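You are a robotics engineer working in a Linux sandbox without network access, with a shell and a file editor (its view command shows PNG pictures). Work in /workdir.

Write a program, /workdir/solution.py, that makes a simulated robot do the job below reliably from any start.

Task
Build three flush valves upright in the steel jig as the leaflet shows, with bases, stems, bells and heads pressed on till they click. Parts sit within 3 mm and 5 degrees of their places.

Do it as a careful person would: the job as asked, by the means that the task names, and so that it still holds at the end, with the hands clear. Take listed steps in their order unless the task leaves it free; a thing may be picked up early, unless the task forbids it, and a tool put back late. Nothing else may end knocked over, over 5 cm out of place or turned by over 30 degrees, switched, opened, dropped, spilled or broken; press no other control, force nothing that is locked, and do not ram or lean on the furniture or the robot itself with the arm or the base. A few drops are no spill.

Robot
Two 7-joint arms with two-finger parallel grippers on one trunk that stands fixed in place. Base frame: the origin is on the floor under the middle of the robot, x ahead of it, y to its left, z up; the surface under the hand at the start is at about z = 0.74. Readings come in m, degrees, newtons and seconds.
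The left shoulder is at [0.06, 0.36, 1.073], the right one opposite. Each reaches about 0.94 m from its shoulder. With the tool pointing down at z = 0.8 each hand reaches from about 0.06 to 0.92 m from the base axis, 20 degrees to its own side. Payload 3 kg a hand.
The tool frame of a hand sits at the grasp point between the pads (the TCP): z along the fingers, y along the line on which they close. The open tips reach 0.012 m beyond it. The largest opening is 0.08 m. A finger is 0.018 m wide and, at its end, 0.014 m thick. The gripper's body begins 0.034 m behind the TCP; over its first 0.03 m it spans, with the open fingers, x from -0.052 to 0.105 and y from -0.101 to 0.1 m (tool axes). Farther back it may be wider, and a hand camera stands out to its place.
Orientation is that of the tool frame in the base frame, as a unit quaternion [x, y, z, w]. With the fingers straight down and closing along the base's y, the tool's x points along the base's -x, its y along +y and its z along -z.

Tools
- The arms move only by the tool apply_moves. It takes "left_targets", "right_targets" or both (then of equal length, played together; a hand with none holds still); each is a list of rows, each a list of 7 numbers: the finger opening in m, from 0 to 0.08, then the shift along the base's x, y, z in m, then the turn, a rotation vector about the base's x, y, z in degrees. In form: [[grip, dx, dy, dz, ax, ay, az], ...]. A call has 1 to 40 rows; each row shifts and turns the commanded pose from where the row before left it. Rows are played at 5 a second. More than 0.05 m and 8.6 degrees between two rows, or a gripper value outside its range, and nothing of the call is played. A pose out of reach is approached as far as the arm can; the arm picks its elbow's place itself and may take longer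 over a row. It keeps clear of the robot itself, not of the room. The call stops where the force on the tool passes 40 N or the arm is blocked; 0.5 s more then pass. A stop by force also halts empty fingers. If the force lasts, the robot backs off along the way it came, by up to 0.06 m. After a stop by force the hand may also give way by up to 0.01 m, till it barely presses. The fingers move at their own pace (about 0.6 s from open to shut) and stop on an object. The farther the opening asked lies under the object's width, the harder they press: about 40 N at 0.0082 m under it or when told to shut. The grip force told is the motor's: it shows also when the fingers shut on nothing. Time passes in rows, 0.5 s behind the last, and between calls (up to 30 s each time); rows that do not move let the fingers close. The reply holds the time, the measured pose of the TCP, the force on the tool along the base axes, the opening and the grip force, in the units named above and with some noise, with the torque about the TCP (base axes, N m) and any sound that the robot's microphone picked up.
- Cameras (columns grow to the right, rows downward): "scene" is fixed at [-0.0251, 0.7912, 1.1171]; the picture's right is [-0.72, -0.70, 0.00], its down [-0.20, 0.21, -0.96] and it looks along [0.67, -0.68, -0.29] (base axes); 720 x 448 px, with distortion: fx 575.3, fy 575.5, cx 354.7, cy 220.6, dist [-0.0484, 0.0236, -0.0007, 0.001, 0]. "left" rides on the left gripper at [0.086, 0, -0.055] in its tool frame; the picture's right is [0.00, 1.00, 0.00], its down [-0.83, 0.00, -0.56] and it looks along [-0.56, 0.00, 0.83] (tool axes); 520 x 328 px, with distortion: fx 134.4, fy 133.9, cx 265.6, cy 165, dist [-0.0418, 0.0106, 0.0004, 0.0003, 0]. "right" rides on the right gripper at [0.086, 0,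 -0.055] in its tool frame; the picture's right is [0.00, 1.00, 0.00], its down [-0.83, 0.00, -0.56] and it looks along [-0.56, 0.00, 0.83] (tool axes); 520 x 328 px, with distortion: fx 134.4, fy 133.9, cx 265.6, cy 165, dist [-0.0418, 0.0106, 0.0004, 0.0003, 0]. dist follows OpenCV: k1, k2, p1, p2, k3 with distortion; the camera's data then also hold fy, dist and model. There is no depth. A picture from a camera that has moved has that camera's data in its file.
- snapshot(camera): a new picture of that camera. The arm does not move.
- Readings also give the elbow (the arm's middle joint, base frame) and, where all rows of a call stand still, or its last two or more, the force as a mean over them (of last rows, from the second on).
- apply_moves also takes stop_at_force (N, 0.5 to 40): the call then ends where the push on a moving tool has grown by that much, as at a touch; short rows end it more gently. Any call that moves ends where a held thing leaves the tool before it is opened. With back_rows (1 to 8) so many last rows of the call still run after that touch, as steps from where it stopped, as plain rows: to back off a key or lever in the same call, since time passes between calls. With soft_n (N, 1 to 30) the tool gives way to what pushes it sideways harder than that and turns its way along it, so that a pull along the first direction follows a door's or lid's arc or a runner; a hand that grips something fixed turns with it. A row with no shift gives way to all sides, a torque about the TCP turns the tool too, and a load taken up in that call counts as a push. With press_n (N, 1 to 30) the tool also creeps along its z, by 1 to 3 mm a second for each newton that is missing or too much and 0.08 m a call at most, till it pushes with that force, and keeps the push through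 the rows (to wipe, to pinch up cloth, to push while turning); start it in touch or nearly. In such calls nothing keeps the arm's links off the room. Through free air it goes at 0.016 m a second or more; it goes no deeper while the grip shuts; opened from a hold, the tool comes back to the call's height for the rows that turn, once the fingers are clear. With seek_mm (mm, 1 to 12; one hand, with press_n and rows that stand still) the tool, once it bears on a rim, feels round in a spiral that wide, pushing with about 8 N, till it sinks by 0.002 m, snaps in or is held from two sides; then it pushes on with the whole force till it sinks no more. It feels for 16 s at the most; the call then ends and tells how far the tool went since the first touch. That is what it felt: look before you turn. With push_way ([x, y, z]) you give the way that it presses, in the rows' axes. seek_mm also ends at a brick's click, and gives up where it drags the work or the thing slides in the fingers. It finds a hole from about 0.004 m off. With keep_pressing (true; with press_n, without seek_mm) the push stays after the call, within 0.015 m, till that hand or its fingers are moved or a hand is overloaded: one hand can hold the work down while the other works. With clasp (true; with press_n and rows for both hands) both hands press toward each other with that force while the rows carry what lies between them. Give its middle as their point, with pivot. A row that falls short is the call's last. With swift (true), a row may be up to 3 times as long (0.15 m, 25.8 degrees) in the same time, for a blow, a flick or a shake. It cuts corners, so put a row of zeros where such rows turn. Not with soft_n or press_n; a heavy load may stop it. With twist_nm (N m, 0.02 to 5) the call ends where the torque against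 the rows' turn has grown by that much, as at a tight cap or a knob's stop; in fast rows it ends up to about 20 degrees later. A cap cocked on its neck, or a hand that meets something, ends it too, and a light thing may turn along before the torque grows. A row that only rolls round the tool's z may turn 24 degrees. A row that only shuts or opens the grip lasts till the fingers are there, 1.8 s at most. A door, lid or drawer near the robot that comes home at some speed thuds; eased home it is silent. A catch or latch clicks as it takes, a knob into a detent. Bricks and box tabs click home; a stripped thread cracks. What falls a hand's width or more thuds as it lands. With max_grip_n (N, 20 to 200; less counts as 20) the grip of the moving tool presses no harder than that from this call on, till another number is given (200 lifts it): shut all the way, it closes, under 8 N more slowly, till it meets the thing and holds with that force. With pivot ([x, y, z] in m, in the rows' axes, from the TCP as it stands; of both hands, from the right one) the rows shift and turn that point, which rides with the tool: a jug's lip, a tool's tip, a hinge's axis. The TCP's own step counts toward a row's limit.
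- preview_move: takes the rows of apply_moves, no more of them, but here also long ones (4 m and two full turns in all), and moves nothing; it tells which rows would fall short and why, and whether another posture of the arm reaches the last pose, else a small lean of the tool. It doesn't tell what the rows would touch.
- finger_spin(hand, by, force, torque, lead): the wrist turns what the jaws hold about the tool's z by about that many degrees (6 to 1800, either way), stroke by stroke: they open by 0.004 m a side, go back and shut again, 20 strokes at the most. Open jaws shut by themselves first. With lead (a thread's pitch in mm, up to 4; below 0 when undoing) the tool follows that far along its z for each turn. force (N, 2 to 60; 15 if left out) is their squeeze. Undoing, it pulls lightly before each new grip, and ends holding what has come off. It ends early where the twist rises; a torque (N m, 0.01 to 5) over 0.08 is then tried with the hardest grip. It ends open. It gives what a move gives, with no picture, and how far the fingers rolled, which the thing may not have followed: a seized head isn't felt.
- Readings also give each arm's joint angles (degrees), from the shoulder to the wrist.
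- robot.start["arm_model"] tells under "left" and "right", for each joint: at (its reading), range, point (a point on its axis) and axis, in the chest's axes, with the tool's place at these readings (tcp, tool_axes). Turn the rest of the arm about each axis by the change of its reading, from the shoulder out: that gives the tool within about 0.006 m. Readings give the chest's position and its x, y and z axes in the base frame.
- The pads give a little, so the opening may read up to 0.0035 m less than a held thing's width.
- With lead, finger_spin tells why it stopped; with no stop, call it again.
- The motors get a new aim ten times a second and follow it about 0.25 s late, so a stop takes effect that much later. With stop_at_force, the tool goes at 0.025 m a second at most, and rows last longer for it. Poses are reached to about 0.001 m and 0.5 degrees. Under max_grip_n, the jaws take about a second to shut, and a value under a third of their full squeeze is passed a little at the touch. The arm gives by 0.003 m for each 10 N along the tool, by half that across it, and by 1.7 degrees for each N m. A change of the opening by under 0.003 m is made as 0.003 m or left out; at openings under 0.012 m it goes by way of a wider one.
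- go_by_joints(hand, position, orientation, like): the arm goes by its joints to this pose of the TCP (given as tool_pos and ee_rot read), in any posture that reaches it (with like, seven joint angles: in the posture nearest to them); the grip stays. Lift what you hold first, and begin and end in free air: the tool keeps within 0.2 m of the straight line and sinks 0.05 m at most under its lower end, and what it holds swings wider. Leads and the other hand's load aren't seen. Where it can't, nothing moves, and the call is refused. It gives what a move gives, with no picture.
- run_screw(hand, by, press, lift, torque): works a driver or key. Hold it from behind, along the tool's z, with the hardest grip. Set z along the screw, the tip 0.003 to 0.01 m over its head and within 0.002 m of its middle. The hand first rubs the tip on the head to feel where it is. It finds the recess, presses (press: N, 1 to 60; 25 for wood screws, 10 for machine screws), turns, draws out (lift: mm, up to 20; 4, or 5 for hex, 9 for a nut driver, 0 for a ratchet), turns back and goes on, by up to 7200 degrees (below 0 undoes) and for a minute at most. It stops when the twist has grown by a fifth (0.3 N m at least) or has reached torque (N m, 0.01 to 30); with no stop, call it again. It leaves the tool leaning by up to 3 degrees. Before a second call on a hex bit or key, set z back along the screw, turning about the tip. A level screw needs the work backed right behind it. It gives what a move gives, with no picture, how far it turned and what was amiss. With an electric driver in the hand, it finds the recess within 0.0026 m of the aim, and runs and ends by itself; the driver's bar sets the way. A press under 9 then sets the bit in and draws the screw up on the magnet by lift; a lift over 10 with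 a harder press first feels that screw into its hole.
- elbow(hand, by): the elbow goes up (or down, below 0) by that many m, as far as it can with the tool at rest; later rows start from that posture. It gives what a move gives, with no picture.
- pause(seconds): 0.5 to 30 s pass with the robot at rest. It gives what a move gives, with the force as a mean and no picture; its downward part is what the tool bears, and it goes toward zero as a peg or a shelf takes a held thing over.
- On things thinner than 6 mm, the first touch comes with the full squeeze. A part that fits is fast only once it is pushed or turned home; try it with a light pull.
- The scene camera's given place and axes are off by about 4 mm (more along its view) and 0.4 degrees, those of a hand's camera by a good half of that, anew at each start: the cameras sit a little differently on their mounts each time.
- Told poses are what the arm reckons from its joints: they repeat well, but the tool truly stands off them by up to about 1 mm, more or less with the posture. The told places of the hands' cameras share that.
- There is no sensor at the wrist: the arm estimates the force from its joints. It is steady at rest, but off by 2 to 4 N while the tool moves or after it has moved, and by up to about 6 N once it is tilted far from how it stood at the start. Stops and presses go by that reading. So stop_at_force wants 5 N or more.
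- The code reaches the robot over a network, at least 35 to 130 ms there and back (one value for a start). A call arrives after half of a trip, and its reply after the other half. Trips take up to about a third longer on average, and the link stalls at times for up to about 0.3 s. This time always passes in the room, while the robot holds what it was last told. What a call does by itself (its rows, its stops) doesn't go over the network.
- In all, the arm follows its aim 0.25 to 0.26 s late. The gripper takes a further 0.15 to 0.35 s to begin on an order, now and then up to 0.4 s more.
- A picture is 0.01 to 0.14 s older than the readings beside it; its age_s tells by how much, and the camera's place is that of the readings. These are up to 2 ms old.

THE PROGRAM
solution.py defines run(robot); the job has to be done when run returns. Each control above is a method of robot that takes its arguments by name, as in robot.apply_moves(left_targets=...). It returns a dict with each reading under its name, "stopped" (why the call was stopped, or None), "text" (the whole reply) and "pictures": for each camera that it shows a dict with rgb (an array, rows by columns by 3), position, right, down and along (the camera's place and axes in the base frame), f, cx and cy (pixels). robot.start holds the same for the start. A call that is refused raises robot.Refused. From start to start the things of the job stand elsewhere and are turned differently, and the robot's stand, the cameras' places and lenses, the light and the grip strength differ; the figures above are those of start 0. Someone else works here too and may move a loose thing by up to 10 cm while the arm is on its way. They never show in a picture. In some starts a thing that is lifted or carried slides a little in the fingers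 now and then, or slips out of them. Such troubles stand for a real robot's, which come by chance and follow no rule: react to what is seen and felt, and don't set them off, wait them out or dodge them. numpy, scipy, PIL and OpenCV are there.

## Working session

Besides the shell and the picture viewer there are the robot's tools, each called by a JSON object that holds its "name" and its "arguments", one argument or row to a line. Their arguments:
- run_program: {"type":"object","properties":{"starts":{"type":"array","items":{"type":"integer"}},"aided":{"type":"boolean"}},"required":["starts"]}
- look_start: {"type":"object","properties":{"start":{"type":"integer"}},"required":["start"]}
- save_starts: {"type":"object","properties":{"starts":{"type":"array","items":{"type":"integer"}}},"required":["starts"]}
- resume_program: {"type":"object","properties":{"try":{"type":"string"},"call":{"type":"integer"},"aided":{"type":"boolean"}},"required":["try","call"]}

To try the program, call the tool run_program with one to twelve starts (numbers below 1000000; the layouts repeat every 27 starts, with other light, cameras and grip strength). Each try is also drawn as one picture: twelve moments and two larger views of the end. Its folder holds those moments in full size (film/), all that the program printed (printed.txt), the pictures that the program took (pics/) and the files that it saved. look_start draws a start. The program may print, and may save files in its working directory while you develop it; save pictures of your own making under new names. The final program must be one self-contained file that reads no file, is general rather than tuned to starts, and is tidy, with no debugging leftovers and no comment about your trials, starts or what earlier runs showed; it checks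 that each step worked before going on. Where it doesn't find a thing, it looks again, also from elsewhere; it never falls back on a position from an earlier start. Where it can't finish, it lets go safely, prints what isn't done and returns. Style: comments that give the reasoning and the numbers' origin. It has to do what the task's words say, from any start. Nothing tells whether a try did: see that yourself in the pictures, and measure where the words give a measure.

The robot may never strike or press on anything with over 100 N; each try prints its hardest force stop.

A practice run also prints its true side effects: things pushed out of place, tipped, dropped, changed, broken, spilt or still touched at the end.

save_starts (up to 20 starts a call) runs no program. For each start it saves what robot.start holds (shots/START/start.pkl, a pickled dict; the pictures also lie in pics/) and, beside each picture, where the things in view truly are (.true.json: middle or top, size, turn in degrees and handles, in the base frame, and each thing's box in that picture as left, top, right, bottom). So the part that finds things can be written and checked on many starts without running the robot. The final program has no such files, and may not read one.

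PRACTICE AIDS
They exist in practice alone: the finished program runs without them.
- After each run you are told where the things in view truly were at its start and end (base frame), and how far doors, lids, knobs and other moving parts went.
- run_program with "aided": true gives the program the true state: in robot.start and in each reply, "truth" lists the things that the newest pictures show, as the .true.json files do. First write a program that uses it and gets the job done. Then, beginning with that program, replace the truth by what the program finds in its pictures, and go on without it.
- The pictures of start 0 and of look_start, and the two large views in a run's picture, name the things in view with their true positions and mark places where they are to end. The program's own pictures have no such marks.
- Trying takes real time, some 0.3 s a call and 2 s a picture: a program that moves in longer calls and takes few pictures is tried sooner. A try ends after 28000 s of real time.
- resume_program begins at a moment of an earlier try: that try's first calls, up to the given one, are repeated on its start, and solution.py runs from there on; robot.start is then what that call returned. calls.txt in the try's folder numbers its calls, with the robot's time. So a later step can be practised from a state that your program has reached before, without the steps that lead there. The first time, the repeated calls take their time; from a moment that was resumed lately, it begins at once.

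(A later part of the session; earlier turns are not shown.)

```bash
cd /workdir && cat src/l_plan.py src/g_grasp.py
```

```text
# ---------------------------------------------------------------- planning

FREE_AIR = 0.025                                # clearance for the fast moves by joints
SPINS = turn(Z, np.arange(0, 360, 10))
ELBOW_ROOM = Shape("elbow room", [Turned([0, 0, 170, 0, 170, 200, 0, 200])], 50)


def tightness(clearance):
    return 2 * np.clip(1 - clearance / 0.014, 0, 1) ** 2


def best_postures(arm, world, T, tries=4):
    """The easiest collision-free posture for each pose, and its cost; infinite where there is none."""
    q, reached = arm.postures(T, tries)
    cost = np.full(reached.shape, np.inf)
    free = world.clearance(arm.links(q[reached]), arm)
    cost[reached] = np.where(free > 0.008, arm.strain(q[reached]) + tightness(free / 2), np.inf)
    return q[np.arange(len(T)), cost.argmin(1)], cost.min(1)


def holds(arm, world, kind, place, table=None, like=None):
    """All ways for the open hand to stand around a part at a place, the cheapest first. `world` is without the part.

    With `like`, only the grasps that these other holds use are tried."""
    table = table or GRASPS[kind]
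    spins = pose(np.zeros(3), SPINS if kind.round else SPINS[:1])
    number = np.arange(len(table.pose)) if like is None else np.unique([hold.number for hold in like])
    number, T = np.repeat(number, len(spins)), (place @ spins @ table.pose[number, None]).reshape(-1, 4, 4)
    keep = (axis(T)[:, 2] < 0.1) & (norm(pos(T) - 0.21 * axis(T) - arm.points[0]) < 0.81) & (moved(T, PALM[-12:])[..., 2].min(1) > TABLE + 0.015)
    if not keep.any():
        return []
    number, T = number[keep], T[keep]
    hand = moved(T, hand_balls(table.opening)[number])
    palm, fingers = world.clearance(hand[:, :len(PALM)], arm), world.clearance(hand[:, len(PALM):], arm)
    keep = (palm > 0) & (fingers > 0.2 * MM)
    if not keep.any():
        return []
    number, T = number[keep], T[keep]
    q, cost = best_postures(arm, world, T)
    cost += (tightness(palm) + (1.2 if kind in (STEM, BELL) else 0.5) * tightness(2 * fingers))[keep] + table.cost[number] / 2
    for bad in world.shunned:
        cost += 2 * ((norm(pos(T) - pos(bad)) < 0.02) & (np.sum(rot(T) * rot(bad), (1, 2)) > 2.8))         # within 25 degrees
    return [Hold(arm, world, Thing(kind, place), table, number[i], T[i], q[i], cost[i]) for i in np.argsort(cost) if cost[i] < np.inf]


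class Hold:
    """The hand around a part, with its ways from there into free air."""

    def __init__(self, arm, world, part, table, number, T, q, cost):
        self.arm, self.world, self.part, self.number, self.pose, self.q, self.cost = arm, world, part, number, T, q, cost
        self.width, self.opening, self.grip = table.width[number], table.opening[number], inv(T) @ part.pose

    def empty(self):
        """The open hand comes and goes above the part's top, so that it clears the part even if that has been moved."""
        top = min(TABLE + 0.15, (moved(self.part.pose, self.part.shape.skin) @ [0, 0, 1, 1]).max() + 0.03)
        return way_out(self.arm, self.world.including(self.part), self.pose, self.q, self.opening, empty_leads(self.pose), over=top)

    def lifting(self):
        return way_out(self.arm, self.world, self.pose, self.q, self.width, loaded_leads(self.pose, self.part.pose), self.load)

    def lowering(self):
        return way_out(self.arm, self.world, self.pose, self.q, self.width, [[0.02 * Z]], self.load, snug=True)

    @property
    def load(self):
        return moved(self.grip, self.part.shape.skin)

    @property
    def to_take(self):
        """The cost with the ways in and out; infinite where one is barred."""
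        return self.cost + self.empty.cost + self.lifting.cost if self.empty and self.lifting else np.inf

    @property
    def to_put(self):
        return self.cost + self.empty.cost + self.lowering.cost if self.empty and self.lowering else np.inf


def way_out(arm, world, T, q, gap, leads, load=None, snug=False, over=TABLE):
    """The cheapest way from a tool pose into free air: along one of the leads, then straight up, if possible to `over`.

    `load` are the balls of a held part, which may not get deeper into anything than it starts, unless it is `snug` in a seat."""
    best, lowest = None, (moved(T, hand_balls(gap)) @ [0, 0, 1, -1]).min()
    for rank, lead in enumerate(leads):
        corners = np.cumsum([np.zeros(3), *lead, 0.3 * Z], 0)
        shifts = np.vstack([np.zeros(3)] + [np.linspace(a, b, int(norm(b - a) / 0.013) + 2)[1:] for a, b in zip(corners, corners[1:])])
        path = shifted(T, shifts)
        hand = world.clearance(moved(path, hand_balls(gap)), arm)
        part = hand if load is None else world.clearance(moved(path, load), arm)
        sound = (hand > min(hand[0], MM) - 0.7 * MM) & (snug | (part > min(part[0], 0) - 2.5 * MM))
        past_lead = np.arange(len(path)) >= np.argmin(norm(shifts - corners[-2]))
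        free = np.where(np.logical_and.accumulate(sound) & past_lead, np.minimum(hand, part), -1)
        low = 0.02 * np.maximum(over - lowest - shifts[:, 2], 0)
        count = 1 + np.argmax(np.minimum(free, FREE_AIR + 3 * MM) - low)
        if free[count - 1] < 0.012:
            continue
        track, reached = (a[0] for a in arm.follow(path[None, :count], q[None]))
        links = world.clearance(arm.links(track), arm)
        free = np.where(reached & np.logical_and.accumulate(links > 0.005), np.minimum(free[:count], links), -1)
        end = np.argmax(np.minimum(free, FREE_AIR) - low[:count])
        if free[end] < 0.012:
            continue
        cost = 0.4 * rank + 0.5 * tightness(hand[min(3, end):end + 1].min()) + tightness(free[end] / 2) + arm.strain(track[:end + 1]).max() - arm.strain(q)
        if best is None or cost < best.cost:
            turning = [shifted(T, c) for c in corners[1:-1] if norm(c - shifts[end]) > 1e-6]
            best = SimpleNamespace(poses=turning + [path[end]], q=track[end], cost=cost)
        if best.cost < 0.4 * (rank + 1):
            break
    return best


def empty_leads(T):
    """Open fingers slide off a part along their own length, or slanting upward."""
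    slant = unit(Z - dot(Z, axis(T, 1)) * axis(T, 1))
    return [[-0.06 * axis(T)], [0.06 * unit(slant - axis(T))], [0.06 * slant], [-0.11 * axis(T)]]


def loaded_leads(T, place):
    """A part is lifted straight up; one that lies under or against something is first drawn out."""
    level = unit(axis(place) * [1, 1, 0])
    if norm(axis(place)[:2]) < 0.15:
        return [[0.02 * Z]]
    across = np.cross(Z, level)
    return [[0.02 * Z], [0.05 * unit(Z - axis(T))]] + [[0.008 * Z, length * way] for length in (0.06, 0.13) for way in (-level, level, across, -across)]


def route(arm, world, start, goal, load, rounds=1):
    """Postures from start to goal with free joint moves between them, staying low; None if there are none."""
    def free(q):
        return np.minimum(world.clearance(moved(arm.forward(q)[0], load), arm), world.clearance(arm.links(q), arm))

    def sound(q):
        """Near an end that is itself tight, less room has to do."""
        return free(q) >= np.minimum(FREE_AIR, (tight + 0.03 * np.abs(q[:, None] - stops[:2]).max(2)).min(1))

    @functools.cache
    def passable(i, k):
        line = np.linspace(stops[i], stops[k], int(np.abs(stops[i] - stops[k]).max() / 0.03) + 2)
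        return sound(line[::4]).all() and sound(line).all()

    def shortest():
        """The shortest chain of stops; its legs are checked only once they are wanted."""
        height = pos(arm.forward(stops)[0])[:, 2] - TABLE
        costs = cdist(stops, stops) + 3 * (height + height[:, None]) + 0.3
        for _ in range(300):
            before, legs = dijkstra(costs, indices=1, return_predecessors=True)[1], [(0, 0)]
            if before[0] < 0:
                break
            while legs[-1][1] != 1:
                legs.append((legs[-1][1], before[legs[-1][1]]))
            barred = next((leg for leg in legs[1:] if not passable(*leg)), None)
            if barred is None:
                return [stops[k] for _, k in legs[1:]]
            costs[barred] = costs[barred[::-1]] = np.inf
        return None

    stops = np.array([start, goal])
    tight = free(stops) - 3 * MM
    if passable(0, 1):
        return [goal]

    # Stops are sought where the arm has just been, above both ends and the middle, and scattered about all these.
    seeds = np.array([start, goal, (start + goal) / 2, arm.home])
    track, reached = arm.follow(shifted(arm.forward(seeds)[0][:, None], np.outer(np.arange(14) * 0.025, Z)), seeds)
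    likely = np.vstack([seeds[2:], *arm.trail[-8:], track[:, 1::2][reached[:, 1::2]]])
    for spread in (0.25, 0.35, 0.5, 0.35, 0.5)[:rounds]:
        more = np.vstack([likely, arm.rng.choice(likely, 70) + arm.rng.normal(0, spread, (70, 7))])
        more = more[((more > arm.low + 0.15) & (more < arm.high - 0.15)).all(1)]
        stops = np.vstack([stops[:2], more[sound(more)]])
        passable.cache_clear()
        if way := shortest():
            return way
    return None


def plan_move(picks, places, limit=np.inf):
    """The best pair of holds that takes a part from one place to another with a single grasp, or None."""
    def by_grasp(side):
        groups = {}
        for hold in side:
            groups.setdefault(hold.number, []).append(hold)
        return groups

    places = by_grasp(places)
    options = [(pick.cost + place.cost, 0.15 * np.abs(pick.q - place.q).max(), pick, place)
               for number, group in by_grasp(picks).items() for pick in group[:4] for place in places.get(number, [])[:4]]
    best, tried = None, set()
    for least, swing, pick, place in sorted(options, key=lambda option: sum(option[:2])):
        if least + swing > limit - 0.3 or len(tried) > 80:
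            break
        tried |= {pick, place} if pick.to_take < np.inf else {pick}
        if pick.to_take < limit and (cost := pick.to_take + place.to_put + swing) < limit:
            if route(pick.arm, pick.world, pick.lifting.q, place.lowering.q, np.vstack([hand_balls(pick.width), pick.load])):
                best, limit = SimpleNamespace(pick=pick, place=place, cost=cost), cost
    return best


def free_places(kind, world, spots, arm):
    """Ways to put a part down on the bare bench at these spots, the roomiest and handiest first."""
    turns = turn(Z, np.arange(0, 360, 15))
    poses = (pose(spots[:, None, None], turns[:, None]) @ np.array(kind.lays)).reshape(-1, 4, 4)
    things = world.without()
    things.floor = -np.inf
    body = moved(poses, kind.core)
    inside = np.minimum(body[..., :2] - spots[:, :2].min(0), spots[:, :2].max(0) - body[..., :2]).min((1, 2))
    keep = (things.clearance(body) > 0.015) & (inside > -0.01)
    poses, body = poses[keep], body[keep]
    elbow_room = things.clearance(body * [1, 1, 0, 0] + [0, 0, TABLE + 0.1, 0.06])
    handy = np.abs(norm((body[..., :3].mean(1) - arm.points[0])[:, :2]) - 0.53)
    rolling = (1 - axis(poses)[:, 2]) * (0.05 + 3 * np.maximum(0.04 - inside[keep], 0))     # best not near the bench's edge
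    order = np.argsort(handy - 4 * elbow_room + rolling)
    return distinct(kind, poses[order], 150, 0.02 + 0.3 * kind.radius)


class Planner:
    """Chooses the next move among the things of a world. The idle arm is taken to be parked."""

    def __init__(self, world, loose, spots):
        self.arms, self.world, self.loose, self.spots = world.arms, world.without(), loose, spots
        self.world.arms = []

    def place_held(self, arm, goals):
        """A hold at the first of the goals that the arm can reach with the part as it now sits in the fingers."""
        table = SimpleNamespace(pose=inv(arm.held.pose)[None], width=[arm.gap], cost=np.zeros(1), opening=np.array([arm.held.opening]))
        for goal in goals:
            for hold in sorted(holds(arm, self.world, arm.held.shape, goal, table)[:8], key=lambda hold: hold.to_put):
                if hold.to_put < np.inf and route(arm, self.world, arm.q, hold.lowering.q, arm.load()):
                    return hold
        return None

    def direct(self, parts, goal, world=None):
        """The best move of one of these parts straight to the goal."""
        world, best = world or self.world, None
        for arm in self.arms:
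            places = holds(arm, world.without(*parts), parts[0].shape, goal) if parts else []
            for part in parts if places else ():
                move = plan_move(holds(arm, world.without(part), part.shape, part.pose), places, best.cost if best else np.inf)
                if move:
                    best, best.part = move, part
        return best

    @staticmethod
    def picks(arm, world, part):
        """Some holds by which the part can be lifted."""
        found = holds(arm, world.without(part), part.shape, part.pose)
        return list(itertools.islice((hold for hold in found[:80] if hold.to_take < np.inf), 25))

    def aside(self, part, goal=None, avoid=()):
        """A move of the part to a free place on the bench: one from which it can go to the goal, if that is given."""
        around, moves = self.world.without(part), []
        for arm in self.arms:
            picks, count = self.picks(arm, self.world, part), len(moves)
            for place in free_places(part.shape, self.world.including(*avoid), self.spots, arm) if picks else ():
                move = plan_move(picks, holds(arm, around, part.shape, place, like=picks))
                onward = move and (goal is None or self.direct([Thing(part.shape, place)], goal, around))
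                if onward:
                    move.part, move.cost = part, move.cost + (0 if goal is None else onward.cost) + 0.2 * (len(moves) - count)
                    moves.append(move)
                    if len(moves) == count + 4:
                        break
        return min(moves, key=lambda move: move.cost, default=None)

    def unblock(self, part):
        """A move that takes a neighbour out of the way of the hand that is to pick up the part."""
        def free(gone):
            return any(self.picks(arm, self.world.without(*gone), part) for arm in self.arms)

        gone = sorted((other for other in self.loose if other is not part and norm(other.middle - part.middle) < 0.3),
                      key=lambda other: -norm(other.middle - part.middle))
        if not free(gone):
            return None
        for other in list(gone):
            if free(rest := [thing for thing in gone if thing is not other]):
                gone = rest
        around_part = Thing(ELBOW_ROOM, pose(part.middle * [1, 1, 0] + TABLE * Z))
        return next(filter(None, (self.aside(other, avoid=[around_part]) for other in gone[::-1])), None)

    def towards(self, parts, goal):
        """The next move that gets one of the parts nearer to the goal, and whether it arrives."""
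        if move := self.direct(parts, goal):
            return move, True
        steps = itertools.chain((self.aside(part, goal) for part in parts), map(self.unblock, parts), map(self.aside, parts))
        return next(filter(None, steps), None), False
# ---------------------------------------------------------------- the hand and its grasps

def balls(xs, ys, zs, radius):
    return [(*centre, radius) for centre in itertools.product(xs, ys, zs)]


# The gripper without its fingers as balls (x, y, z, radius in mm, tool axes): palm, sides, camera, its strut, wrist.
PALM = np.array(balls((-11, 11), np.linspace(-93, 93, 15), [-44], 8) + balls([0], np.linspace(-79, 79, 9), [-60], 22)
                + balls([0], np.linspace(-76, 76, 7), [-86], 27) + balls((-13, 13), (-95, 95), (-60, -80, -100), 9)
                + balls([-36], [0], (-61, -73), 18) + [(94, 0, -68, 20), (75, 0, -82, 13), (57, 0, -91, 12), (40, 0, -97, 12)]
                + [(0, -95, -120, 16), (0, 58, -133, 34)] + balls([0], [0], (-130, -165, -200), 48)) * MM
FINGER = np.array(balls((-4.5, 4.5), (4.5, 9.5), (7.5, -3), 4.5) + [(0, 13, -15, 10), (0, 15, -28, 12)]) * MM
PALM_GAP = 3 * MM                               # kept between the gripper's body and anything else


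def hand_balls(gap):
    """The whole gripper at an opening, or at each of many."""
    finger = FINGER + np.multiply.outer(gap, [0, 0.5, 0, 0])[..., None, :]
    palm = np.broadcast_to(PALM + [0, 0, 0, PALM_GAP], np.shape(gap) + PALM.shape)
    return np.concatenate([palm, finger, finger * [1, -1, 1, 1]], -2)


def moved(T, spheres):
    """Balls carried by poses."""
    centres = carry(T, spheres[..., :3])
    return np.concatenate([centres, np.broadcast_to(spheres[..., 3:], centres.shape[:-1] + (1,))], -1)


def grasp(width, height, pitch, cost, short=0, spin=0, x=0, play=18, roll=0):
    """The tool in a part's frame. Pitch 0 comes from the top; above 0 the camera is on the side of the foot.

    The TCP stays `short` mm before the point (x, 0, height), so that the palm clears a thick part."""
    R = turn(Z, spin) @ turn(Y, -pitch) @ DOWN @ turn(Z, roll)
    return pose((np.array([x, 0, height]) - short * R[:, 2]) * MM, R), width * MM, cost, min((width + play) * MM, OPEN)


def both(*pitches):
    return sorted({sign * pitch for pitch in pitches for sign in (-1, 1)})


def grasp_table(kind, grasps):
    """Those of the grasps that keep the palm off the part itself."""
    T, width, cost, opening = map(np.array, zip(*grasps))
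    palm = moved(T, PALM)
    free = (kind.distance(palm[..., :3], True) - palm[..., 3]).min(1) > 2 * MM
    return SimpleNamespace(pose=T[free], width=width[free], cost=cost[free], opening=opening[free])


GRASPS = {kind: grasp_table(kind, grasps) for kind, grasps in {
    # Flat parts are pinched by the rim with the very tips, so that they can be let go close above their seats.
    WASHER: [grasp(64, 13, 0, 0)] + [grasp(64, 0.5, p, 1.5, 12) for p in both(25)],
    SEAL: [grasp(58, 10.5, 0, 0), grasp(58, 12.7, 0, 1)] + [grasp(58, -1.5, p, 1.5, 12) for p in both(25)],
    # A base is held by its top ring, the fingers against the flange; by its tail only to lay it over.
    BASE: [grasp(67, 86.5, 0, 0, play=7)] + [grasp(67, 85, p, 2, 4) for p in both(90)] + [grasp(67, 85, p, 2.5, 7) for p in both(78)]
          + [grasp(46, 22, p, 4) for p in both(120, 140, 160)],
    STEM: [grasp(24, 214, 0, 0.2)]
          + [grasp(24, h, p, 0.3 + abs(h - 115) / 130 + short / 12, short) for h in range(102, 230, 18) for short in (1, 6)
             for p in both(30, 45, 60, 75, 90, 105, 120, 135)]
          + [grasp(54, h, p, 0.3 + (short - 2) / 8, short) for h in (44, 58, 72) for short in (2, 8) for p in both(45, 60, 75, 90, 105, 120, 135)]
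          + [grasp(61, 56, 90, 2, 27, play=14, roll=roll) for roll in (-90, 90)],       # by the float's end faces, to fetch it from afar
    BELL: [grasp(67, 94, p, abs(p) / 100) for p in both(0, 20, 40)]
          + [grasp(67, h, p, abs(h - 75) / 100, 6) for h in (45, 60, 75, 88) for p in both(60, 67, 75, 82, 90, 105, 120)],
    # A head is held by its sleeve beside the loop; one that lies on its side, across sleeve and loop.
    HEAD: [grasp(31, 17, p, abs(p) / 60 + abs(s) / 60, 0, s + flip) for p in both(0, 20, 40, 140) for s in both(0, 30) for flip in (0, 180)]
          + [grasp(63, 14.5, p, 2, 4, s, 16) for p in both(60, 75, 90, 110, 135) for s in (-90, 90)],
}.items()}


class World:
    """Everything that a hand must keep clear of."""

    def __init__(self):
        self.things, self.arms, self.floor, self.wall = [Thing(BODY, pose(TABLE * Z))], [], TABLE, np.inf
        self.shunned = []                       # tool poses that led to trouble

    def without(self, *things):
        other = copy.copy(self)
        other.things = [thing for thing in self.things if thing not in things]
        return other

    def including(self, *things):
        other = copy.copy(self)
        other.things = self.things + list(things)
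        return other

    def clearance(self, spheres, own=None):
        """Least distance of each set of balls (..., n, 4) from the bench, the wall, the things and the other arm."""
        points, radii = spheres[..., :3].reshape(-1, 3), spheres[..., 3].ravel()
        d = np.minimum(points[:, 2] - self.floor, self.wall - points[:, 0])
        squares = dot(points, points)
        bodies = [(t.middle, t.shape.radius, t) for t in self.things] + [(*arm.bounds(), arm) for arm in self.arms if arm is not own]
        for middle, radius, body in bodies:
            near = np.flatnonzero(squares - points @ (2 * middle) + middle @ middle < (radius + radii + 0.04) ** 2)
            if len(near):
                d[near] = np.minimum(d[near], body.distance(points[near], radii[near] + 0.04))
        return np.minimum((d - radii).reshape(spheres.shape[:-1]).min(-1), 0.04)
```

```bash
cd /workdir && cat src/f_find.py src/e_fit.py src/c_parts.py
```

```text
# ---------------------------------------------------------------- finding things

def grid(centre, half, step):
    """Points of a level grid about a centre."""
    x, y = np.meshgrid(*[np.arange(-h, h + step / 2, step) for h in np.broadcast_to(half, 2)])
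    return np.column_stack([x.ravel(), y.ravel(), 0 * x.ravel()]) + [centre[0], centre[1], 0]


def nearest(views, point, count):
    """The views that show a point in the most detail."""
    shown = [view for view in views if view.project(point[None])[3][0]]
    return sorted(shown, key=lambda view: norm(view.eye - point) / view.focal[0])[:count]


def find_furniture(shape, centre, half, yaws, views, known=()):
    """The best place for something that stands flat on the bench, within `half` of the centre."""
    poses = pose(grid(centre, half, 0.008)[:, None] + TABLE * Z, turn(Z, yaws)).reshape(-1, 4, 4)
    best = poses[np.argsort(-scan(shape, poses, views))[:40]]
    tries = []
    while len(best) and len(tries) < 3:
        tries.append(Thing(shape, best[0]))
        fit(tries[-1:], views, known, (8, 6, 4, 2), STANDING)
        best = best[norm(pos(best) - pos(best[0])) > 0.02]
    return max(tries, key=lambda thing: thing.support)


def room(points, views):
    """Radius of the largest ball at each point that covers no bare bench; one picture may err."""
    return np.sort([view.room(points) for view in views], 0)[1]


def misfit(points, radius, views, known):
    """How badly a ball at each point suits the outlines in the pictures; infinite where it can't be at all."""
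    free = room(points, views)
    bad = np.where((free >= radius - 9 * MM) & (free < np.inf), np.minimum(np.abs(free - radius), 0.008), np.inf)
    for thing in known:
        alive = np.flatnonzero(bad < np.inf)
        bad[alive[thing.distance(points[alive], 0.035, False) < radius - 11 * MM]] = np.inf
    return bad


def possible_poses(kind, spots, views, known):
    """Resting poses at these spots whose core lies inside the outlines in the pictures, the snuggest first."""
    found, costs = [], []
    for rest in kind.rests:
        core = carry(rest, kind.core[:, :3])
        at = spots[misfit(spots + core[0], kind.core[0, 3], views, known) < np.inf]
        reach = 0 if kind.round and abs(rest[2, 2]) > 0.999 else norm(core[:, :2]).max()
        if reach:
            # A part's thickest place has the most room around; the rim of some large blind area has not.
            around = np.max([room(at + core[0] + 0.012 * way, views) for way in (X, -X, Y, -Y)], 0)
            at = at[np.argsort(around - room(at + core[0], views))[:200]]
        turns = turn(Z, np.linspace(0, 360, int(2 * np.pi * reach / 0.009) + 1, endpoint=False))
        i, k = np.divmod(np.arange(len(at) * len(turns)), len(turns))
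        cost = misfit(at + core[0], kind.core[0, 3], views, ())[i]
        for ball, radius in zip(core[1:], kind.core[1:, 3]):
            cost += misfit(at[i] + (turns @ ball)[k], radius, views, known)
            i, k, cost = (a[cost < np.inf] for a in (i, k, cost))
        found.append(pose(at[i], turns[k]) @ rest)
        costs.append(cost)
    return np.concatenate(found)[np.argsort(np.concatenate(costs))]


def overlap(a, b):
    """Whether two things claim the same place."""
    inside = b.distance(carry(a.pose, a.shape.dots[::3]), solid=True) < -4 * MM
    return isinstance(b.shape, Kind) and (inside.mean() > 0.15 or norm(a.middle - b.middle) < 0.012)


def colour_suits(thing, views):
    """Seals are orange and washers dark; their round outlines alone are too much like other rings."""
    points = carry(thing.pose, thing.shape.core[:, :3])
    sights = [(view, view.project(points)) for view in views]
    hue = np.concatenate([view.hue.ravel()[index[shown]] - np.median(view.mount.bench) for view, (_, _, index, shown) in sights])
    light = np.concatenate([view.rgb.reshape(-1, 3)[index[shown], 1] / np.percentile(view.rgb[::8, ::8, 1], 70) for view, (_, _, index, shown) in sights])
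    if thing.shape is SEAL:
        return np.mean(hue > 0.5) > 0.4
    return thing.shape is not WASHER or np.mean((light < 0.6) & (hue < 0.5)) > 0.4


def apart(kind, poses, T):
    """How far each pose is from T, measured at the part's ends."""
    half = max(kind.high[1], kind.high[2] / 2)
    marks = np.array([[0, 0, -half], [0, 0, half], [0 if kind.round else kind.high[0], 0, 0]]) + kind.middle[2] * Z
    return norm(carry(poses, marks) - carry(T, marks)).max(-1)


def distinct(kind, poses, count, gap):
    """The first poses of a list that are not near an earlier one."""
    kept = []
    while len(poses) and len(kept) < count:
        kept.append(poses[0])
        poses = poses[apart(kind, poses, poses[0]) > gap]
    return np.array(kept)


def polish(kind, poses, views, spreads=(4, 3, 2, 1.5)):
    """Jolt each pose about and keep what scores best. The poses come back best first."""
    rng, scale = np.random.default_rng(0), np.array([1, 1, 0.5, *np.array([0.5, 0.5, 1]) / kind.radius]) * MM
    for spread in spreads:
        jolts = rng.normal(size=(20, 6)) * scale * spread
        jolts[0] = 0
        middles = carry(poses, kind.middle[None])
        turns = Rotation.from_rotvec(jolts[:, 3:]).as_matrix() @ rot(poses)[:, None]
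        tries = pose(middles + jolts[:, :3] - turns @ kind.middle, turns)
        scores = scan(kind, tries.reshape(-1, 4, 4), views).reshape(len(poses), -1)
        poses = tries[np.arange(len(poses)), scores.argmax(1)]
    return poses[np.argsort(-scores.max(1))]


def unclaimed(kind, poses, things):
    """Those of the poses that don't put a part where one of these things is."""
    for thing in things:
        poses = poses[np.mean(thing.distance(carry(poses, kind.core[:, :3])) < 6 * MM, 1) < 0.3]
    return poses


def best_fits(kind, poses, count, views, known):
    """Up to `count` well-supported parts, found one after the other from rough poses."""
    poses, found = poses[np.argsort(-scan(kind, poses, views, 5))], []
    for _ in range(count + 3):
        if not len(poses) or sum(thing.support > 0.6 for thing in found) >= count:
            break
        rough = distinct(kind, poses, 30, 0.006 + 0.06 * kind.radius)
        tries = [Thing(kind, T) for T in distinct(kind, unclaimed(kind, polish(kind, rough, views), found), 7, 0.003 + 0.1 * kind.radius)]
        for thing in tries:
            fit([thing], nearest(views, thing.middle, 8), known + found, (5, 4, 3, 2))
        sound = [t for t in tries if t.support > 0.3 and colour_suits(t, views) and not any(overlap(t, other) for other in known + found)]
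        if sound:
            found.append(level(max(sound, key=lambda thing: thing.support)))
        poses = unclaimed(kind, poses, found[-1:] if sound else tries + [Thing(kind, T) for T in rough[:5]])
    found.sort(key=lambda thing: -thing.support)
    return found[:count]


def find_parts(kind, count, spots, views, known):
    return best_fits(kind, possible_poses(kind, spots, views, known)[:15000], count, views, known)


def find_perched(kind, poses, views, known):
    """The part, if it is near one of these poses in a seat."""
    tries = [Thing(kind, T) for T in distinct(kind, poses[np.argsort(-scan(kind, poses, views))], 4, 0.005)]
    for thing in tries:
        fit([thing], views, known, (5, 4, 3, 2))
    return sorted((thing for thing in tries if colour_suits(thing, views)), key=lambda thing: -thing.support)[:1]


def refind(part, views, known, doubt):
    """The best fit near where a part is thought to be.

    Mostly it has not moved, so the first try is held close. But one bar of a loop or one rim is easily taken for the
    next, so more tries start from the best of many poses that the doubt allows; they must be clearly better to win."""
    kind = part.shape
    jolts = np.random.default_rng(0).multivariate_normal(np.zeros(6), 2 * np.linalg.inv(doubt), 3000)
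    jolts[:, 3:] -= kind.round * np.outer(jolts[:, 3:] @ axis(part.pose), axis(part.pose))
    poses = about(part.middle, twist(jolts)) @ part.pose
    tries = [Thing(kind, T) for T in [part.pose, part.pose, *distinct(kind, poses[np.argsort(-scan(kind, poses, views))], 4, 0.003)]]
    for thing in tries:
        strayed = np.r_[thing.middle - part.middle, rotvec(rot(thing.pose) @ rot(part.pose).T)]
        fit([thing], views, known, (5, 4, 3, 2, 2), doubt * (16 if thing is tries[0] else 1), strayed=strayed)
    best = max(tries, key=lambda thing: thing.support - 0.05 * (thing is not tries[0]) - min(0.04, 4 * apart(kind, thing.pose, part.pose)))
    note("tries", best, tries)
    return best


def level(part):
    """A round part that rests nearly upright stands on its flat foot, which is surer than any fit of its tilt."""
    if part.shape.round and angle(axis(part.pose), Z) < (5 if part.shape in (WASHER, SEAL) else 3):
        part.pose = pose(part.middle - part.shape.middle)
    return part


def at_rest(part):
    """The doubt about a part on the bench: it may have shifted and turned, but hardly risen or tipped."""
    tip = 0.2 if angle(axis(part.pose), Z) < 0.5 and part.shape.round else 2
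    return doubt_of((5, 5, 1.5), np.degrees(np.array([tip, tip, 7]) * MM / part.shape.radius))


def in_hand(part, tool):
    """The doubt about a held part: it may slide and turn in the plane of the pads, and a head about its sleeve too."""
    spin = 1 if part.shape.round else 5
    return doubt_of((4, 1, 4), (1.5, 5, spin), rot(tool), pos(tool) - part.middle)
# ---------------------------------------------------------------- fitting shapes to pictures

def doubt_of(shifts, turns, axes=np.eye(3), lever=np.zeros(3)):
    """How far a fit may stray, in mm and degrees along these axes, as the stiffness of a spring that holds it.

    The spring acts `lever` away from the thing's middle."""
    frames = block_diag(axes, axes)
    frames[3:, :3] = np.cross(lever, axes.T).T
    return frames @ np.diag(np.r_[np.multiply(shifts, MM), np.radians(turns)] ** -2.0) @ frames.T


FREE = doubt_of((20, 20, 20), (17, 17, 17))
STANDING = doubt_of((50, 50, 0.01), (0.001, 0.001, 12))


def visible_edges(thing, views, others=(), thin=1):
    """For each view that shows the thing: the view, and the unhidden edge points and tangents in the thing's frame."""
    eyes = np.array([view.eye for view in views])
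    points, tangents, normals, faces = thing.shape.outline(thing.local(eyes), [view.focal[0] for view in views], thin)
    for view, p, face in zip(views, points, faces):
        face &= view.project(carry(thing.pose, p))[3]
    which = np.nonzero(faces)
    starts, seen = carry(thing.pose, points[which] + 1.2 * MM * normals[which]), np.ones(len(which[0]), bool)
    for other in [thing] + [o for o in others if o is not thing]:
        seen[seen] = ~other.hides(starts[seen], eyes[which[0][seen]])
    faces[which] = seen
    return [(view, p[f], t[f]) for view, p, t, f in zip(views, points, tangents, faces) if f.sum() > 5]


def fit(things, views, others=(), reaches=(8, 4, 2), doubt=FREE, mounts=(), thin=1, strayed=np.zeros(6)):
    """Move the things (and the cameras on these mounts) till their edges lie on those in the pictures.

    Each stage looks for edges within its reach in mm and takes a few robust Gauss-Newton steps.
    `strayed` is how far the things begin from where they are expected."""
    count = 6 * (len(things) + len(mounts))
    slot = {id(x): slice(6 * i, 6 * i + 6) for i, x in enumerate([*things, *mounts])}
    stiffness = block_diag(*np.broadcast_to(doubt, (len(things), 6, 6)), *[m.doubt for m in mounts])
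    state = np.concatenate([strayed] * len(things) + [m.error - m.expected for m in mounts])
    for reach in reaches:
        edges = [visible_edges(thing, views, others, thin) for thing in things]
        for _ in range(3):
            H, b = stiffness.copy(), -stiffness @ state
            for thing, seen in zip(things, edges):
                for view, points, tangents in seen:
                    points = carry(thing.pose, points)
                    offset, strength, slope, q, width = view.measure(points, tangents @ rot(thing.pose).T, reach * MM)
                    J = np.zeros((len(q), count))
                    g = slope @ rot(view.pose).T
                    J[:, slot[id(thing)]] = np.hstack([g, np.cross(points - thing.middle, g)])
                    if id(view.mount) in slot:
                        J[:, slot[id(view.mount)]] = -np.hstack([slope, np.cross(q, slope)])
                    # An edge is good to half a pixel and the model to 0.7 mm; neighbouring points err alike.
                    variance = 4 * (0.25 + (0.7 * MM * norm(slope)) ** 2)
                    weight = strength ** 2 / (strength ** 2 + 4) / (1 + (offset / (0.35 * width)) ** 2) ** 2 / variance
                    H += J.T @ (J * weight[:, None])
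                    b += J.T @ (weight * offset)
            for thing in things:
                if thing.shape.round:           # the pictures say nothing about a spin about its own axis
                    spin = np.r_[0, 0, 0, axis(thing.pose)]
                    H[slot[id(thing)], slot[id(thing)]] += 1e8 * np.outer(spin, spin)
            step = np.linalg.solve(H, b)
            state += step
            for thing in things:
                thing.pose = about(thing.middle, twist(step[slot[id(thing)]])) @ thing.pose
            for mount in mounts:
                mount.error = mount.expected + state[slot[id(mount)]]
    for thing, seen in zip(things, edges):
        thing.support, thing.seen = support(thing, seen)


def support(thing, edges):
    """The share of a thing's visible edges that the pictures bear out, and how many points that rests on."""
    hits = [np.zeros(0)]
    for view, points, tangents in edges:
        offset, strength, slope, _, _ = view.measure(carry(thing.pose, points), tangents @ rot(thing.pose).T, 2 * MM)
        hits.append(strength ** 2 / (strength ** 2 + 1.5) * np.exp(-0.5 * offset ** 2 / (0.4 + (0.6 * MM * norm(slope)) ** 2)))
    hits = np.concatenate(hits)
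    return hits.sum() / (len(hits) + 10), len(hits)


def scan(shape, poses, views, thin=3):
    """A rough score for each of many poses: how well the shape's outline agrees with the pictures' edges."""
    total, count = np.zeros(len(poses)), np.full(len(poses), 30.0)
    for view, i in itertools.product(views, range(0, len(poses), 500)):
        T = poses[i:i + 500]
        points, tangents, _, faces = shape.outline(carry(inv(T), view.eye[None])[:, 0], view.focal[0], thin)
        which = np.nonzero(faces)
        q, pixels, index, shown = view.project(carry(T, points)[which])
        n = view.across(q, pixels, (tangents @ np.swapaxes(rot(T), 1, 2))[which])
        total[i:i + 500] += np.bincount(which[0], dot(view.rough_edges[index], doubled(n)) * shown, len(T))
        count[i:i + 500] += np.bincount(which[0], shown, len(T))
    return total / count
def tube(inner, outer, foot, top, at=(0, 0)):
    return Turned([inner, foot, outer, foot, outer, top, inner, top], at)


class Kind(Shape):
    """A kind of part. `core` lists balls (x, y, z, radius in mm) inside its outline, `rests` the ways it can lie
    (tilt and spin in degrees, and mm between its lowest point and the bench), `lays` the tilts at which it may be put down."""

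    def __init__(self, name, pieces, step, core, rests, lays=(0,)):
        super().__init__(name, pieces, step)
        self.core = np.array(core) * MM
        spine = np.linspace([0, 0, 0], [0, 0, self.high[2]], int(self.high[2] / 0.012) + 2)
        self.skin = np.vstack([np.column_stack([spine, -self.distance(spine, True)]), np.pad(self.dots[::3], ((0, 0), (0, 1)))])
        self.rests, self.lays = [self.lying(*rest) for rest in rests], [self.lying(tilt, 0, 0) for tilt in lays]

    def lying(self, tilt, spin, lift):
        R = turn(Y, tilt) @ turn(Z, spin)
        height = TABLE + lift * MM - (self.dots @ R.T)[:, 2].min()
        return pose([*-(R @ self.core[0, :3])[:2], height], R)


def ring(radius, height, size):
    return [(*turn(Z, a)[:2, 0] * radius, height, size) for a in range(0, 360, 60)]


# The parts and the furniture, in mm, as measured in close pictures. A part's frame lies in its foot, z up.
WASHER = Kind("washer", [tube(24, 32.2, 0.3, 5.7)], 6, ring(28, 3, 4), [(0, 0, 3), (0, 0, 16)])
SEAL = Kind("seal", [Turned([6.3, 0.4, 28.2, 0.4, 28.8, 3.5, 6, 3.5])], 6, ring(14, 2, 12), [(0, 0, 3), (0, 0, 18)])
BASE = Kind("base", [Turned([19.5, 0, 23.2, 0, 23.2, 51.2, 39, 51.2, 39, 54, 19.5, 54]),
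                     Turned([30.9, 71.5, 39.1, 71.5, 39.1, 75.2, 34.2, 75.2, 34.2, 83.1, 30.9, 83.1])], 7,
            [(0, 0, 34, 23), (0, 0, 12, 13), (0, 0, 56, 22)] + ring(28, 60, 9)[::2], [(0, 0, 4), (180, 0, 3), (90, 0, 3), (73, 0, 3)], (0, 73))
STEM = Kind("stem", [Turned([0, 0, 4.8, 0, 4.8, 4.8, 9.9, 4.8, 9.9, 26.3, 29.5, 26.3, 29.5, 28, 26.6, 29.6, 26.6, 87, 11.8, 87,
                             11.8, 238, 9.5, 238, 9.5, 100, 0, 100])], 6,
            [(0, 0, 57, 27), (0, 0, 150, 12), (0, 0, 226, 12), (0, 0, 188, 12), (0, 0, 112, 12), (0, 0, 12, 10)],
            [(tilt, 0, 4) for tilt in range(0, 90, 4)] + [(tilt, 0, lift) for tilt in range(88, 113, 4) for lift in (1, 10)], [95.7])
BELL = Kind("bell", [Turned([37.3, 0, 38.7, 0, 38.7, 12.6, 34.4, 14.3, 33.4, 92, 33, 102, 30.2, 109, 23, 115.1, 15, 118.6,
                             12.5, 118.6, 12.5, 114, 24, 109, 30, 98, 32, 10])], 6,
            [(0, 0, 58, 33), (0, 0, 30, 32), (0, 0, 88, 30)], [(0, 0, 4), (10, 0, 4), (180, 0, 3), (93, 0, 3), (83, 0, 3), (103, 0, 3)], (0, 93.8))
HEAD = Kind("head", [Turned([12.3, 1.5, 15.2, 1.5, 15.2, 28.5, 10.3, 28.5, 10.3, 27.3, 12.3, 27.3]), Rod((16, 0, 4.3), (46.1, 0, 4.3), 2.35),
                     Rod((46.1, 0, 4.3), (46.1, 0, 26.2), 2.35), Rod((46.1, 0, 26.2), (16, 0, 26.2), 2.35)], 4,
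            [(0, 0, 14, 14), (45, 0, 15, 3), (30, 0, 25, 3), (30, 0, 5, 3)],
            [(4, 0, 4), (18, 0, 3), (-12, 0, 4), (176, 0, 4), (90, 70, 3), (90, -70, 3)], (0, -90))
KINDS = (WASHER, BASE, SEAL, STEM, BELL, HEAD)

SOCKETS, ROWS = (110, 0, -110), (97, 0, -97)
JIG = Shape("jig", [Block((-54.3, -159.4, 0), (54.3, 159.4, 12))]
            + [Turned([25, 12, 36.7, 12, 36.7, 60.2, 34.4, 60.2, 34.4, 57.8, 25, 57.8], (0, y)) for y in SOCKETS], 9)
LEFT_MAT = Shape("left mat", [Block((-164.7, -140, 0), (155.3, 140, 6))] + [piece for y in ROWS for piece in (
    Turned([0, 6, 28, 6, 28, 16, 22.3, 16, 22.3, 19, 0, 19], (-102, y)), tube(7, 24, 6, 18, (0, y)), tube(24, 30.1, 6, 25, (105.5, y)))], 12)
RIGHT_MAT = Shape("right mat", [Block((-167, -140, 0), (153, 140, 6))] + [tube(11, 19, 6, 30, (115, y)) for y in ROWS], 10)
LEAFLET = Shape("leaflet", [Block((0, -210, 0), (2, 210, 302), 29.5, (0, 0, 4)), Block((0, -210, 0), (193, 210, 3))], 15)
TRAY = Shape("tray", [Block((-170, -138, 0), (170, -134, 60)), Block((-170, 134, 0), (170, 138, 60)),
                      Block((-170, -134, 0), (-166, 134, 60)), Block((166, -134, 0), (170, 134, 60))], 15)
CLOTH = Shape("cloth", [Turned([0, 0, 115, 0, 115, 95, 75, 170, 0, 170], (-15, -15))], 50)     # heaped in the tray
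BODY = Shape("robot", [Turned([0, 0, 150, 0, 150, 800, 0, 800])]
             + [Turned([0, 0, 80, 0, 80, 400, 0, 400], (60, y)) for y in (-360, 360)], 50)    # trunk and shoulders, from the bench up
```

```bash
cd /workdir && cat tr.sh && cat devtail.py && grep -n "bell" runs/030_start131/log.txt | head -60
```

```text
#!/bin/bash
# tr.sh RUN START [before] [after]: log lines around troubles
grep -n -B${3:-4} -A${4:-1} -E "TROUBLE|CRASH|REFUSED" runs/$(printf %03d $1)_start$2/log.txt | cut -d- -f2- | cut -c1-175
import time, pickle
np.set_printoptions(precision=1,suppress=True,linewidth=220)
DEV=SimpleNamespace(t0=time.time(),n=0,truth=[],clock=0,log=open('log.txt','w'),calls=0,reply={},tries='',bench=None)
_run=run
_bi=Bench.__init__
def _binit(self,robot): _bi(self,robot); DEV.bench=self
Bench.__init__=_binit
def run(robot):
    def wrap(name):
        f=getattr(robot,name)
        def g(**k):
            DEV.calls+=1
            try: r=f(**k)
            except robot.Refused as e: DEV.calls-=1; note('REFUSED',name,str(e)[:100],np.array(k.get('position',0))*1e3,np.array(k.get('like',0))); raise
            t=r.get('truth')
            if t: DEV.truth=t['things'] if isinstance(t,dict) else t
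            if name!='snapshot': DEV.reply=r; DEV.clock=r.get('clock',0)
            h=[x for x in r['text'].split('\n') if 'heard' in x]
            if h: note('HEARD',name[:5],h[0][6:])
            if r['stopped'] and 'changed by as much' not in r['stopped']: note('STOPPED',name,r['stopped'][:200])
            return r
        setattr(robot,name,g)
    for n in('snapshot','apply_moves','go_by_joints','pause'): wrap(n)
    DEV.robot=robot
    try: _run(robot)
    except Exception:
        import traceback; print(traceback.format_exc()[-700:]); note('CRASH',traceback.format_exc())
    note('end','real %d s'%(time.time()-DEV.t0))
def terr(t):
    c=[x for x in DEV.truth if t.shape.name in x['name']]
    if not c: return ''
    x=min(c,key=lambda x:norm(t.middle-x['centre'])); return 'err%s/%d'%((t.middle-x['centre'])*1e3,x['tilt']) if norm(t.middle-x['centre'])<.1 else ''
def draw(view,things,k=1.5):
    im=cv2.resize(view.rgb[:,:,::-1],None,fx=k,fy=k,interpolation=cv2.INTER_CUBIC)
    for t in things:
        for v,p,tg in visible_edges(t,[view],things+[a.hand for a in DEV.bench.arms if a.held]):
            P=carry(t.pose,p);o,s,*_=view.measure(P,tg@rot(t.pose).T,2*MM)
            for u,oo,ss in zip(view.project(P)[1],o,s):
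                cv2.circle(im,tuple(np.round(((u+.5)*k-.5)*16).astype(int)),12,(0,255,0) if abs(oo)<1 and ss>1.2 else (0,0,255),-1,cv2.LINE_AA,4)
    return im
def state(views=(),things=(),**more):
    b=DEV.bench; T=lambda t:(t.shape.name,t.pose)
    return dict(world=[T(t) for t in b.world.things],loose=[T(t) for t in b.loose],things=[T(t) for t in things],truth=DEV.truth,call=DEV.calls,
      arms={a.side:dict(q=a.q,pose=a.pose,gap=a.gap,held=a.held and T(a.held),error=a.mount.error,expected=a.mount.expected,doubt=a.mount.doubt,bench=np.median(a.mount.bench)) for a in b.arms},
      views=[dict(told=v.told,focal=v.focal,centre=v.centre,dist=v.dist,png=cv2.imencode('.png',v.rgb)[1],open=np.packbits(v.open),error=v.mount.error,bench=np.median(v.mount.bench)) for v in views],**more)
def save(tag,views,things,show=-1,**more):
    DEV.n+=1; cv2.imwrite('d%03d_%s.jpg'%(DEV.n,tag),draw(views[show],things)); pickle.dump(state(views,things,**more),open('s%03d.pkl'%DEV.n,'wb')); return '#%d'%DEV.n
def delta(A,B,R=np.eye(3)): return np.r_[(pos(A)-pos(B))@R*1e3,np.degrees(rotvec(rot(A)@rot(B).T))@R]
def gd(h):
    T=inv(h.grip); return '%s h%d p%d%s'%(h.arm.side,T[2,3]*1e3,-np.sign(T[2,0]+1e-9)*angle(-Z,axis(T)),'E'*int(abs(T[2,1])>.5))
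def sup(t): return 'sup %.2f/%d'%(t.support,t.seen)
def unspun(t,ref): return pose(pos(t.pose),frame(axis(t.pose),axis(ref,0))) if t.shape.round else t.pose
def note(tag,*a):
    if tag=='survey':
        b=a[0]; out=[(t.shape.name,round(float(t.support),2)) for t in b.loose if t.support<.5],len(b.loose),'jig',pos(b.jig.pose)[:2]*1e3,*[(x.mount.error-x.mount.expected)*[1e3,1e3,1e3,57,57,57] for x in b.arms]
    elif tag=='plan':
        p,arr=a; pickle.dump(state(),open('plan%04d.pkl'%DEV.calls,'wb'))
        out=('none',) if p is None else ('-----',p.part.shape.name,gd(p.pick),'cost %.1f'%p.cost,'' if arr else 'ASIDE to %s'%(p.place.part.middle[:2]*1e3),p.part.middle*1e3,'call %d real %d s'%(DEV.calls,time.time()-DEV.t0))
    elif tag=='seen':
        job,part,views,planned,latest,count=a
        out=save(tag,views,[part],prior=planned),part.shape.name,'sup %.2f %.2f/%d'%(part.support,latest,count),delta(unspun(part,planned),planned),terr(part),DEV.tries
    elif tag=='grip':
        arm,part,T=a; out='gap %.1f'%(arm.gap*1e3),arm.squeeze,delta(arm.pose,T),arm.force
    elif tag=='tries':
        best,t=a
        alt=[x for x in t if apart(x.shape,x.pose,best.pose)>.002 and (x is t[0] or x.support>best.support-.04)]
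        DEV.tries='L '*(best is not t[0])+' '.join('%s%.2f@%d'%('*'*(x is t[0]),x.support,apart(x.shape,x.pose,best.pose)*1e3) for x in alt[:3]); return
    elif tag=='held':
        arm,part,views=a; out=save(tag,views,[part],prior=arm.part.pose),part.shape.name,sup(part),delta(inv(arm.pose)@unspun(part,arm.part.pose),arm.held.pose),terr(part),DEV.tries,'W'*(len(views)-1)
    elif tag=='sight':
        arm,seen,part,views,shift=a; out=sup(seen),shift[:2]*1e3,terr(seen),'| held',delta(inv(arm.pose)@part.pose,arm.held.pose),terr(part),*[(v.mount.error-v.mount.expected)[:3]*1e3 for v in views[1:]]
    elif tag in('above','touch','press'):
        arm,seat=a; P=arm.pose@arm.held.pose; out=arm.held.shape.name,(pos(P)-pos(seat))*1e3,'F',arm.force,'STOP' if DEV.reply['stopped'] else ''
    elif tag=='placed':
        arm,part,views,seat=a; out=save(tag,views,[part],prior=seat),part.shape.name,sup(part),delta(unspun(part,seat),seat),terr(part)
    elif tag=='inspect':
        part,views,off=a; out=save(tag,views,[part]),part.shape.name,sup(part),off*1e3,'tilt %.1f'%angle(axis(part.pose),Z),terr(part)
    elif tag=='head':
        part,views,seat=a; out=save(tag,views,[part]),sup(part),delta(part.pose,seat),terr(part),DEV.tries
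    elif tag=='post':
        arm,h=a; out=('parked',) if arm.parked else ('dist %d'%(norm(pos(arm.pose@CAMERA)-pos(h.part.pose))*1e3),'along %.2f'%dot(unit(pos(arm.pose@CAMERA)-pos(h.part.pose)),axis(h.pose,1)))
    elif tag=='furniture':
        t,probe=a; out=t.shape.name,sup(probe),delta(probe.pose,t.pose)[[0,1,5]]
    elif tag=='check':
        part,probe,views=a
        if probe.support>.5 and apart(part.shape,part.pose,probe.pose)<.003: return
        out=part.shape.name,sup(probe),'moved %.1f'%(apart(part.shape,part.pose,probe.pose)*1e3),terr(probe)
    elif tag=='found':
        part,views=a; v=nearest(views,part.middle,1) or views; out=save(tag,views,[part],views.index(v[0])),part.shape.name,sup(part),part.middle*1e3,'tilt %d'%angle(axis(part.pose),Z),terr(part)
    elif tag=='trouble':
        job,t=a; pickle.dump(state(),open('trouble%04d.pkl'%DEV.calls,'wb')); out='TROUBLE',t,'call',DEV.calls,pos(job.arm.pose)*1e3
    else: out=a
    print('%d'%DEV.clock,tag,*out,file=DEV.log,flush=True)
147:732 plan ----- bell right h93 p0 cost 0.3 ASIDE to [ 559.7 -179.9] [ 718.9 -263.1  805.6] call 543 real 839 s
148:743 seen #71 bell sup 0.72 0.72/89 [-0.4 -0.   0.   0.  -0.  -0. ] err[-0.5 -0.1  0.7]/0 
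149:746 seen #72 bell sup 0.73 0.69/91 [-0.5  0.1  0.   0.  -0.  -0. ] err[-0.6  0.   0.7]/0 
150:748 seen #73 bell sup 0.75 0.71/93 [-0.5  0.1  0.1  0.  -0.  -0. ] err[-0.6  0.   0.8]/0 
152:760 held #74 bell sup 0.59/87 [ 0.   0.3 -0.1 -0.1  0.   0. ] err[-0.1  0.2  0.8]/0  
153:764 held #75 bell sup 0.55/87 [-0.2  0.8 -0.3 -0.1 -0.2 -0. ] err[-1.3 -0.3  0.5]/0 L  
154:768 touch bell [ 0.4 -0.2  1.1] F [-0.2 -0.2  0.1] STOP
155:772 placed #76 bell sup 0.67/109 [0.3 0.2 0.1 0.  0.  0. ] err[-0.5  0.3  0.4]/0
156:772 plan ----- bell right h93 p0 cost 0.4 ASIDE to [ 559.7 -569.9] [ 718.9 -360.1  805.7] call 575 real 877 s
157:779 seen #77 bell sup 0.74 0.73/90 [-0.3  0.3  0.   0.  -0.  -0. ] err[-0.4  0.2  0.8]/0 
158:781 seen #78 bell sup 0.76 0.71/89 [-0.2  0.4  0.   0.  -0.  -0. ] err[-0.4  0.2  0.8]/0 
159:784 seen #79 bell sup 0.76 0.70/93 [-0.3  0.4  0.1  0.  -0.  -0. ] err[-0.5  0.3  0.8]/0 
162:794 trouble TROUBLE the bell slipped out of the fingers call 593 [ 718.2 -360.3  872.6]
164:821 check bell sup 0.82/586 moved 3.4 
165:821 found #80 bell sup 0.82/457 [ 718.5 -360.5  805.4] tilt 0 err[-0.5 -0.5  0.4]/0
166:821 plan ----- bell right h93 p0 cost 0.4 ASIDE to [ 559.7 -569.9] [ 718.5 -360.5  805.4] call 615 real 921 s
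167:831 seen #81 bell sup 0.73 0.73/90 [-0.4  0.6  0.   0.   0.   0. ] err[-1.   0.1  0.5]/0 
168:833 seen #82 bell sup 0.76 0.71/90 [-0.5  0.6  0.1  0.   0.   0. ] err[-1.   0.2  0.5]/0 
169:836 seen #83 bell sup 0.76 0.69/93 [-0.5  0.6  0.1  0.   0.   0. ] err[-1.   0.2  0.6]/0 
171:847 held #84 bell sup 0.61/88 [-0.4  0.2 -0.4 -0.1 -0.1 -0. ] err[0.  0.3 0.9]/0  
172:851 held #85 bell sup 0.62/88 [ 0.1  0.3 -0.1 -0.1  0.1  0. ] err[-0.2  0.   0.5]/0  
173:856 touch bell [0.7 0.5 0.5] F [ 1.   0.3 -0.5] STOP
174:861 placed #86 bell sup 0.17/105 [-0.1 -0.2 -0.   0.   0.   0. ] err[  2.5  -4.9 -60.7]/1
175:861 trouble TROUBLE the bell is not where it was put call 646 [ 560.2 -569.6  894. ]
176:888 check bell sup 0.52/591 moved 3.1 
178:918 check bell sup 0.28/570 moved 3.3 
180:946 found #87 bell sup 0.76/628 [ 761.5 -514.4  778.5] tilt 97 
181:946 found #88 bell sup 0.34/259 [ 924.7 -126.8  786.5] tilt 87 
182:976 found #89 bell sup 0.48/401 [ 762.5 -502.3  780. ] tilt 74 
197:1043 plan ----- bell left h76 p-75 cost 0.9  [ 560.5 -179.7  799.4] call 771 real 1169 s
198:1054 seen #96 bell sup 0.66 0.66/94 [ 1.3  0.4 -0.   0.   0.   0. ] err[0.8 0.7 0.3]/0 
199:1058 seen #97 bell sup 0.73 0.72/111 [1.3 0.6 0.1 0.  0.  0. ] err[0.8 0.9 0.4]/0 
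200:1061 seen #98 bell sup 0.74 0.70/106 [1.4 0.7 0.2 0.  0.  0. ] err[0.9 1.  0.6]/0 
202:1072 held #99 bell sup 0.67/51 [ 0.2 -0.   0.2  0.   0.4  0. ] err[0.3 0.9 0.6]/0  
203:1078 held #100 bell sup 0.64/51 [ 0.3 -0.   0.2 -0.   0.1 -0. ] err[-0.3  1.   1. ]/0  
204:1082 held #101 bell sup 0.62/52 [ 0.1 -0.   0.  -0.   0.1 -0. ] err[0.4 0.8 0.8]/0  
206:1085 above bell [  0.2  -0.5 222.4] F [-0.8 -0.9 -1.1] 
207:1095 touch bell [1.2 0.3 2.3] F [ 0.2 -1.7 -1. ] STOP
209:1098 press bell [1.  0.5 1.2] F [-0.1 -0.6  1.4] STOP
210:1102 plan ----- bell right h74 p-89 cost 2.7  [ 761.5 -514.4  778.5] call 808 real 1238 s
211:1111 seen #102 bell sup 0.78 0.78/91 [-0.   0.2 -0.  -0.   0.  -0.1]  
212:1114 seen #103 bell sup 0.81 0.77/99 [-0.1 -0.  -0.   0.   0.  -0.2]  
213:1116 seen #104 bell sup 0.81 0.74/94 [-0.2  0.2  0.   0.   0.  -0.2]  
215:1128 held #105 bell sup 0.65/46 [ 0.2  0.9 -1.  -0.  -0.3  0.1]  L  
216:1135 held #106 bell sup 0.62/45 [ 0.7  0.   0.4  0.  -0.  -0. ]   
217:1138 held #107 bell sup 0.59/46 [-0.   0.   0.2 -0.   0.  -0. ]   
219:1141 above bell [  0.8   0.1 222.5] F [-1.3 -0.5 -0.7] 
220:1151 touch bell [0.6 0.3 2.1] F [ 0.  -1.7  1. ] STOP
222:1154 press bell [ 2.3 -0.   0.8] F [ 0.2 -1.   2.8] STOP
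223:1157 plan ----- bell right h76 p74 cost 0.5  [ 762.5 -502.3  780. ] call 844 real 1313 s
224:1166 seen #108 bell sup 0.09 0.09/75 [-0.1  0.   0.   0.   0.  -0. ]  0.09@2 0.09@2 0.09@2
225:1166 trouble TROUBLE the bell is not where it was call 849 [ 767.8 -487.4  874.6]
227:1191 found #109 bell sup 0.31/225 [ 851.3 -596.8  793.8] tilt 86 
229:1220 found #110 bell sup 0.35/347 [ 751.4 -149.7  887.8] tilt 10 
230:1248 found #111 bell sup 0.33/220 [ 850.4 -594.8  783.8] tilt 92 
231:1275 found #112 bell sup 0.39/124 [ 966.2 -166.2  782.2] tilt 94 
233:1330 found #113 bell sup 0.31/335 [ 753.8 -150.8  884.8] tilt 13 
234:1358 found #114 bell sup 0.45/64 [ 969.7 -173.3  778.7] tilt 94 
236:1393 check bell sup 0.35/93 moved 3.6 
238:1425 check bell sup 0.33/94 moved 4.9 
```

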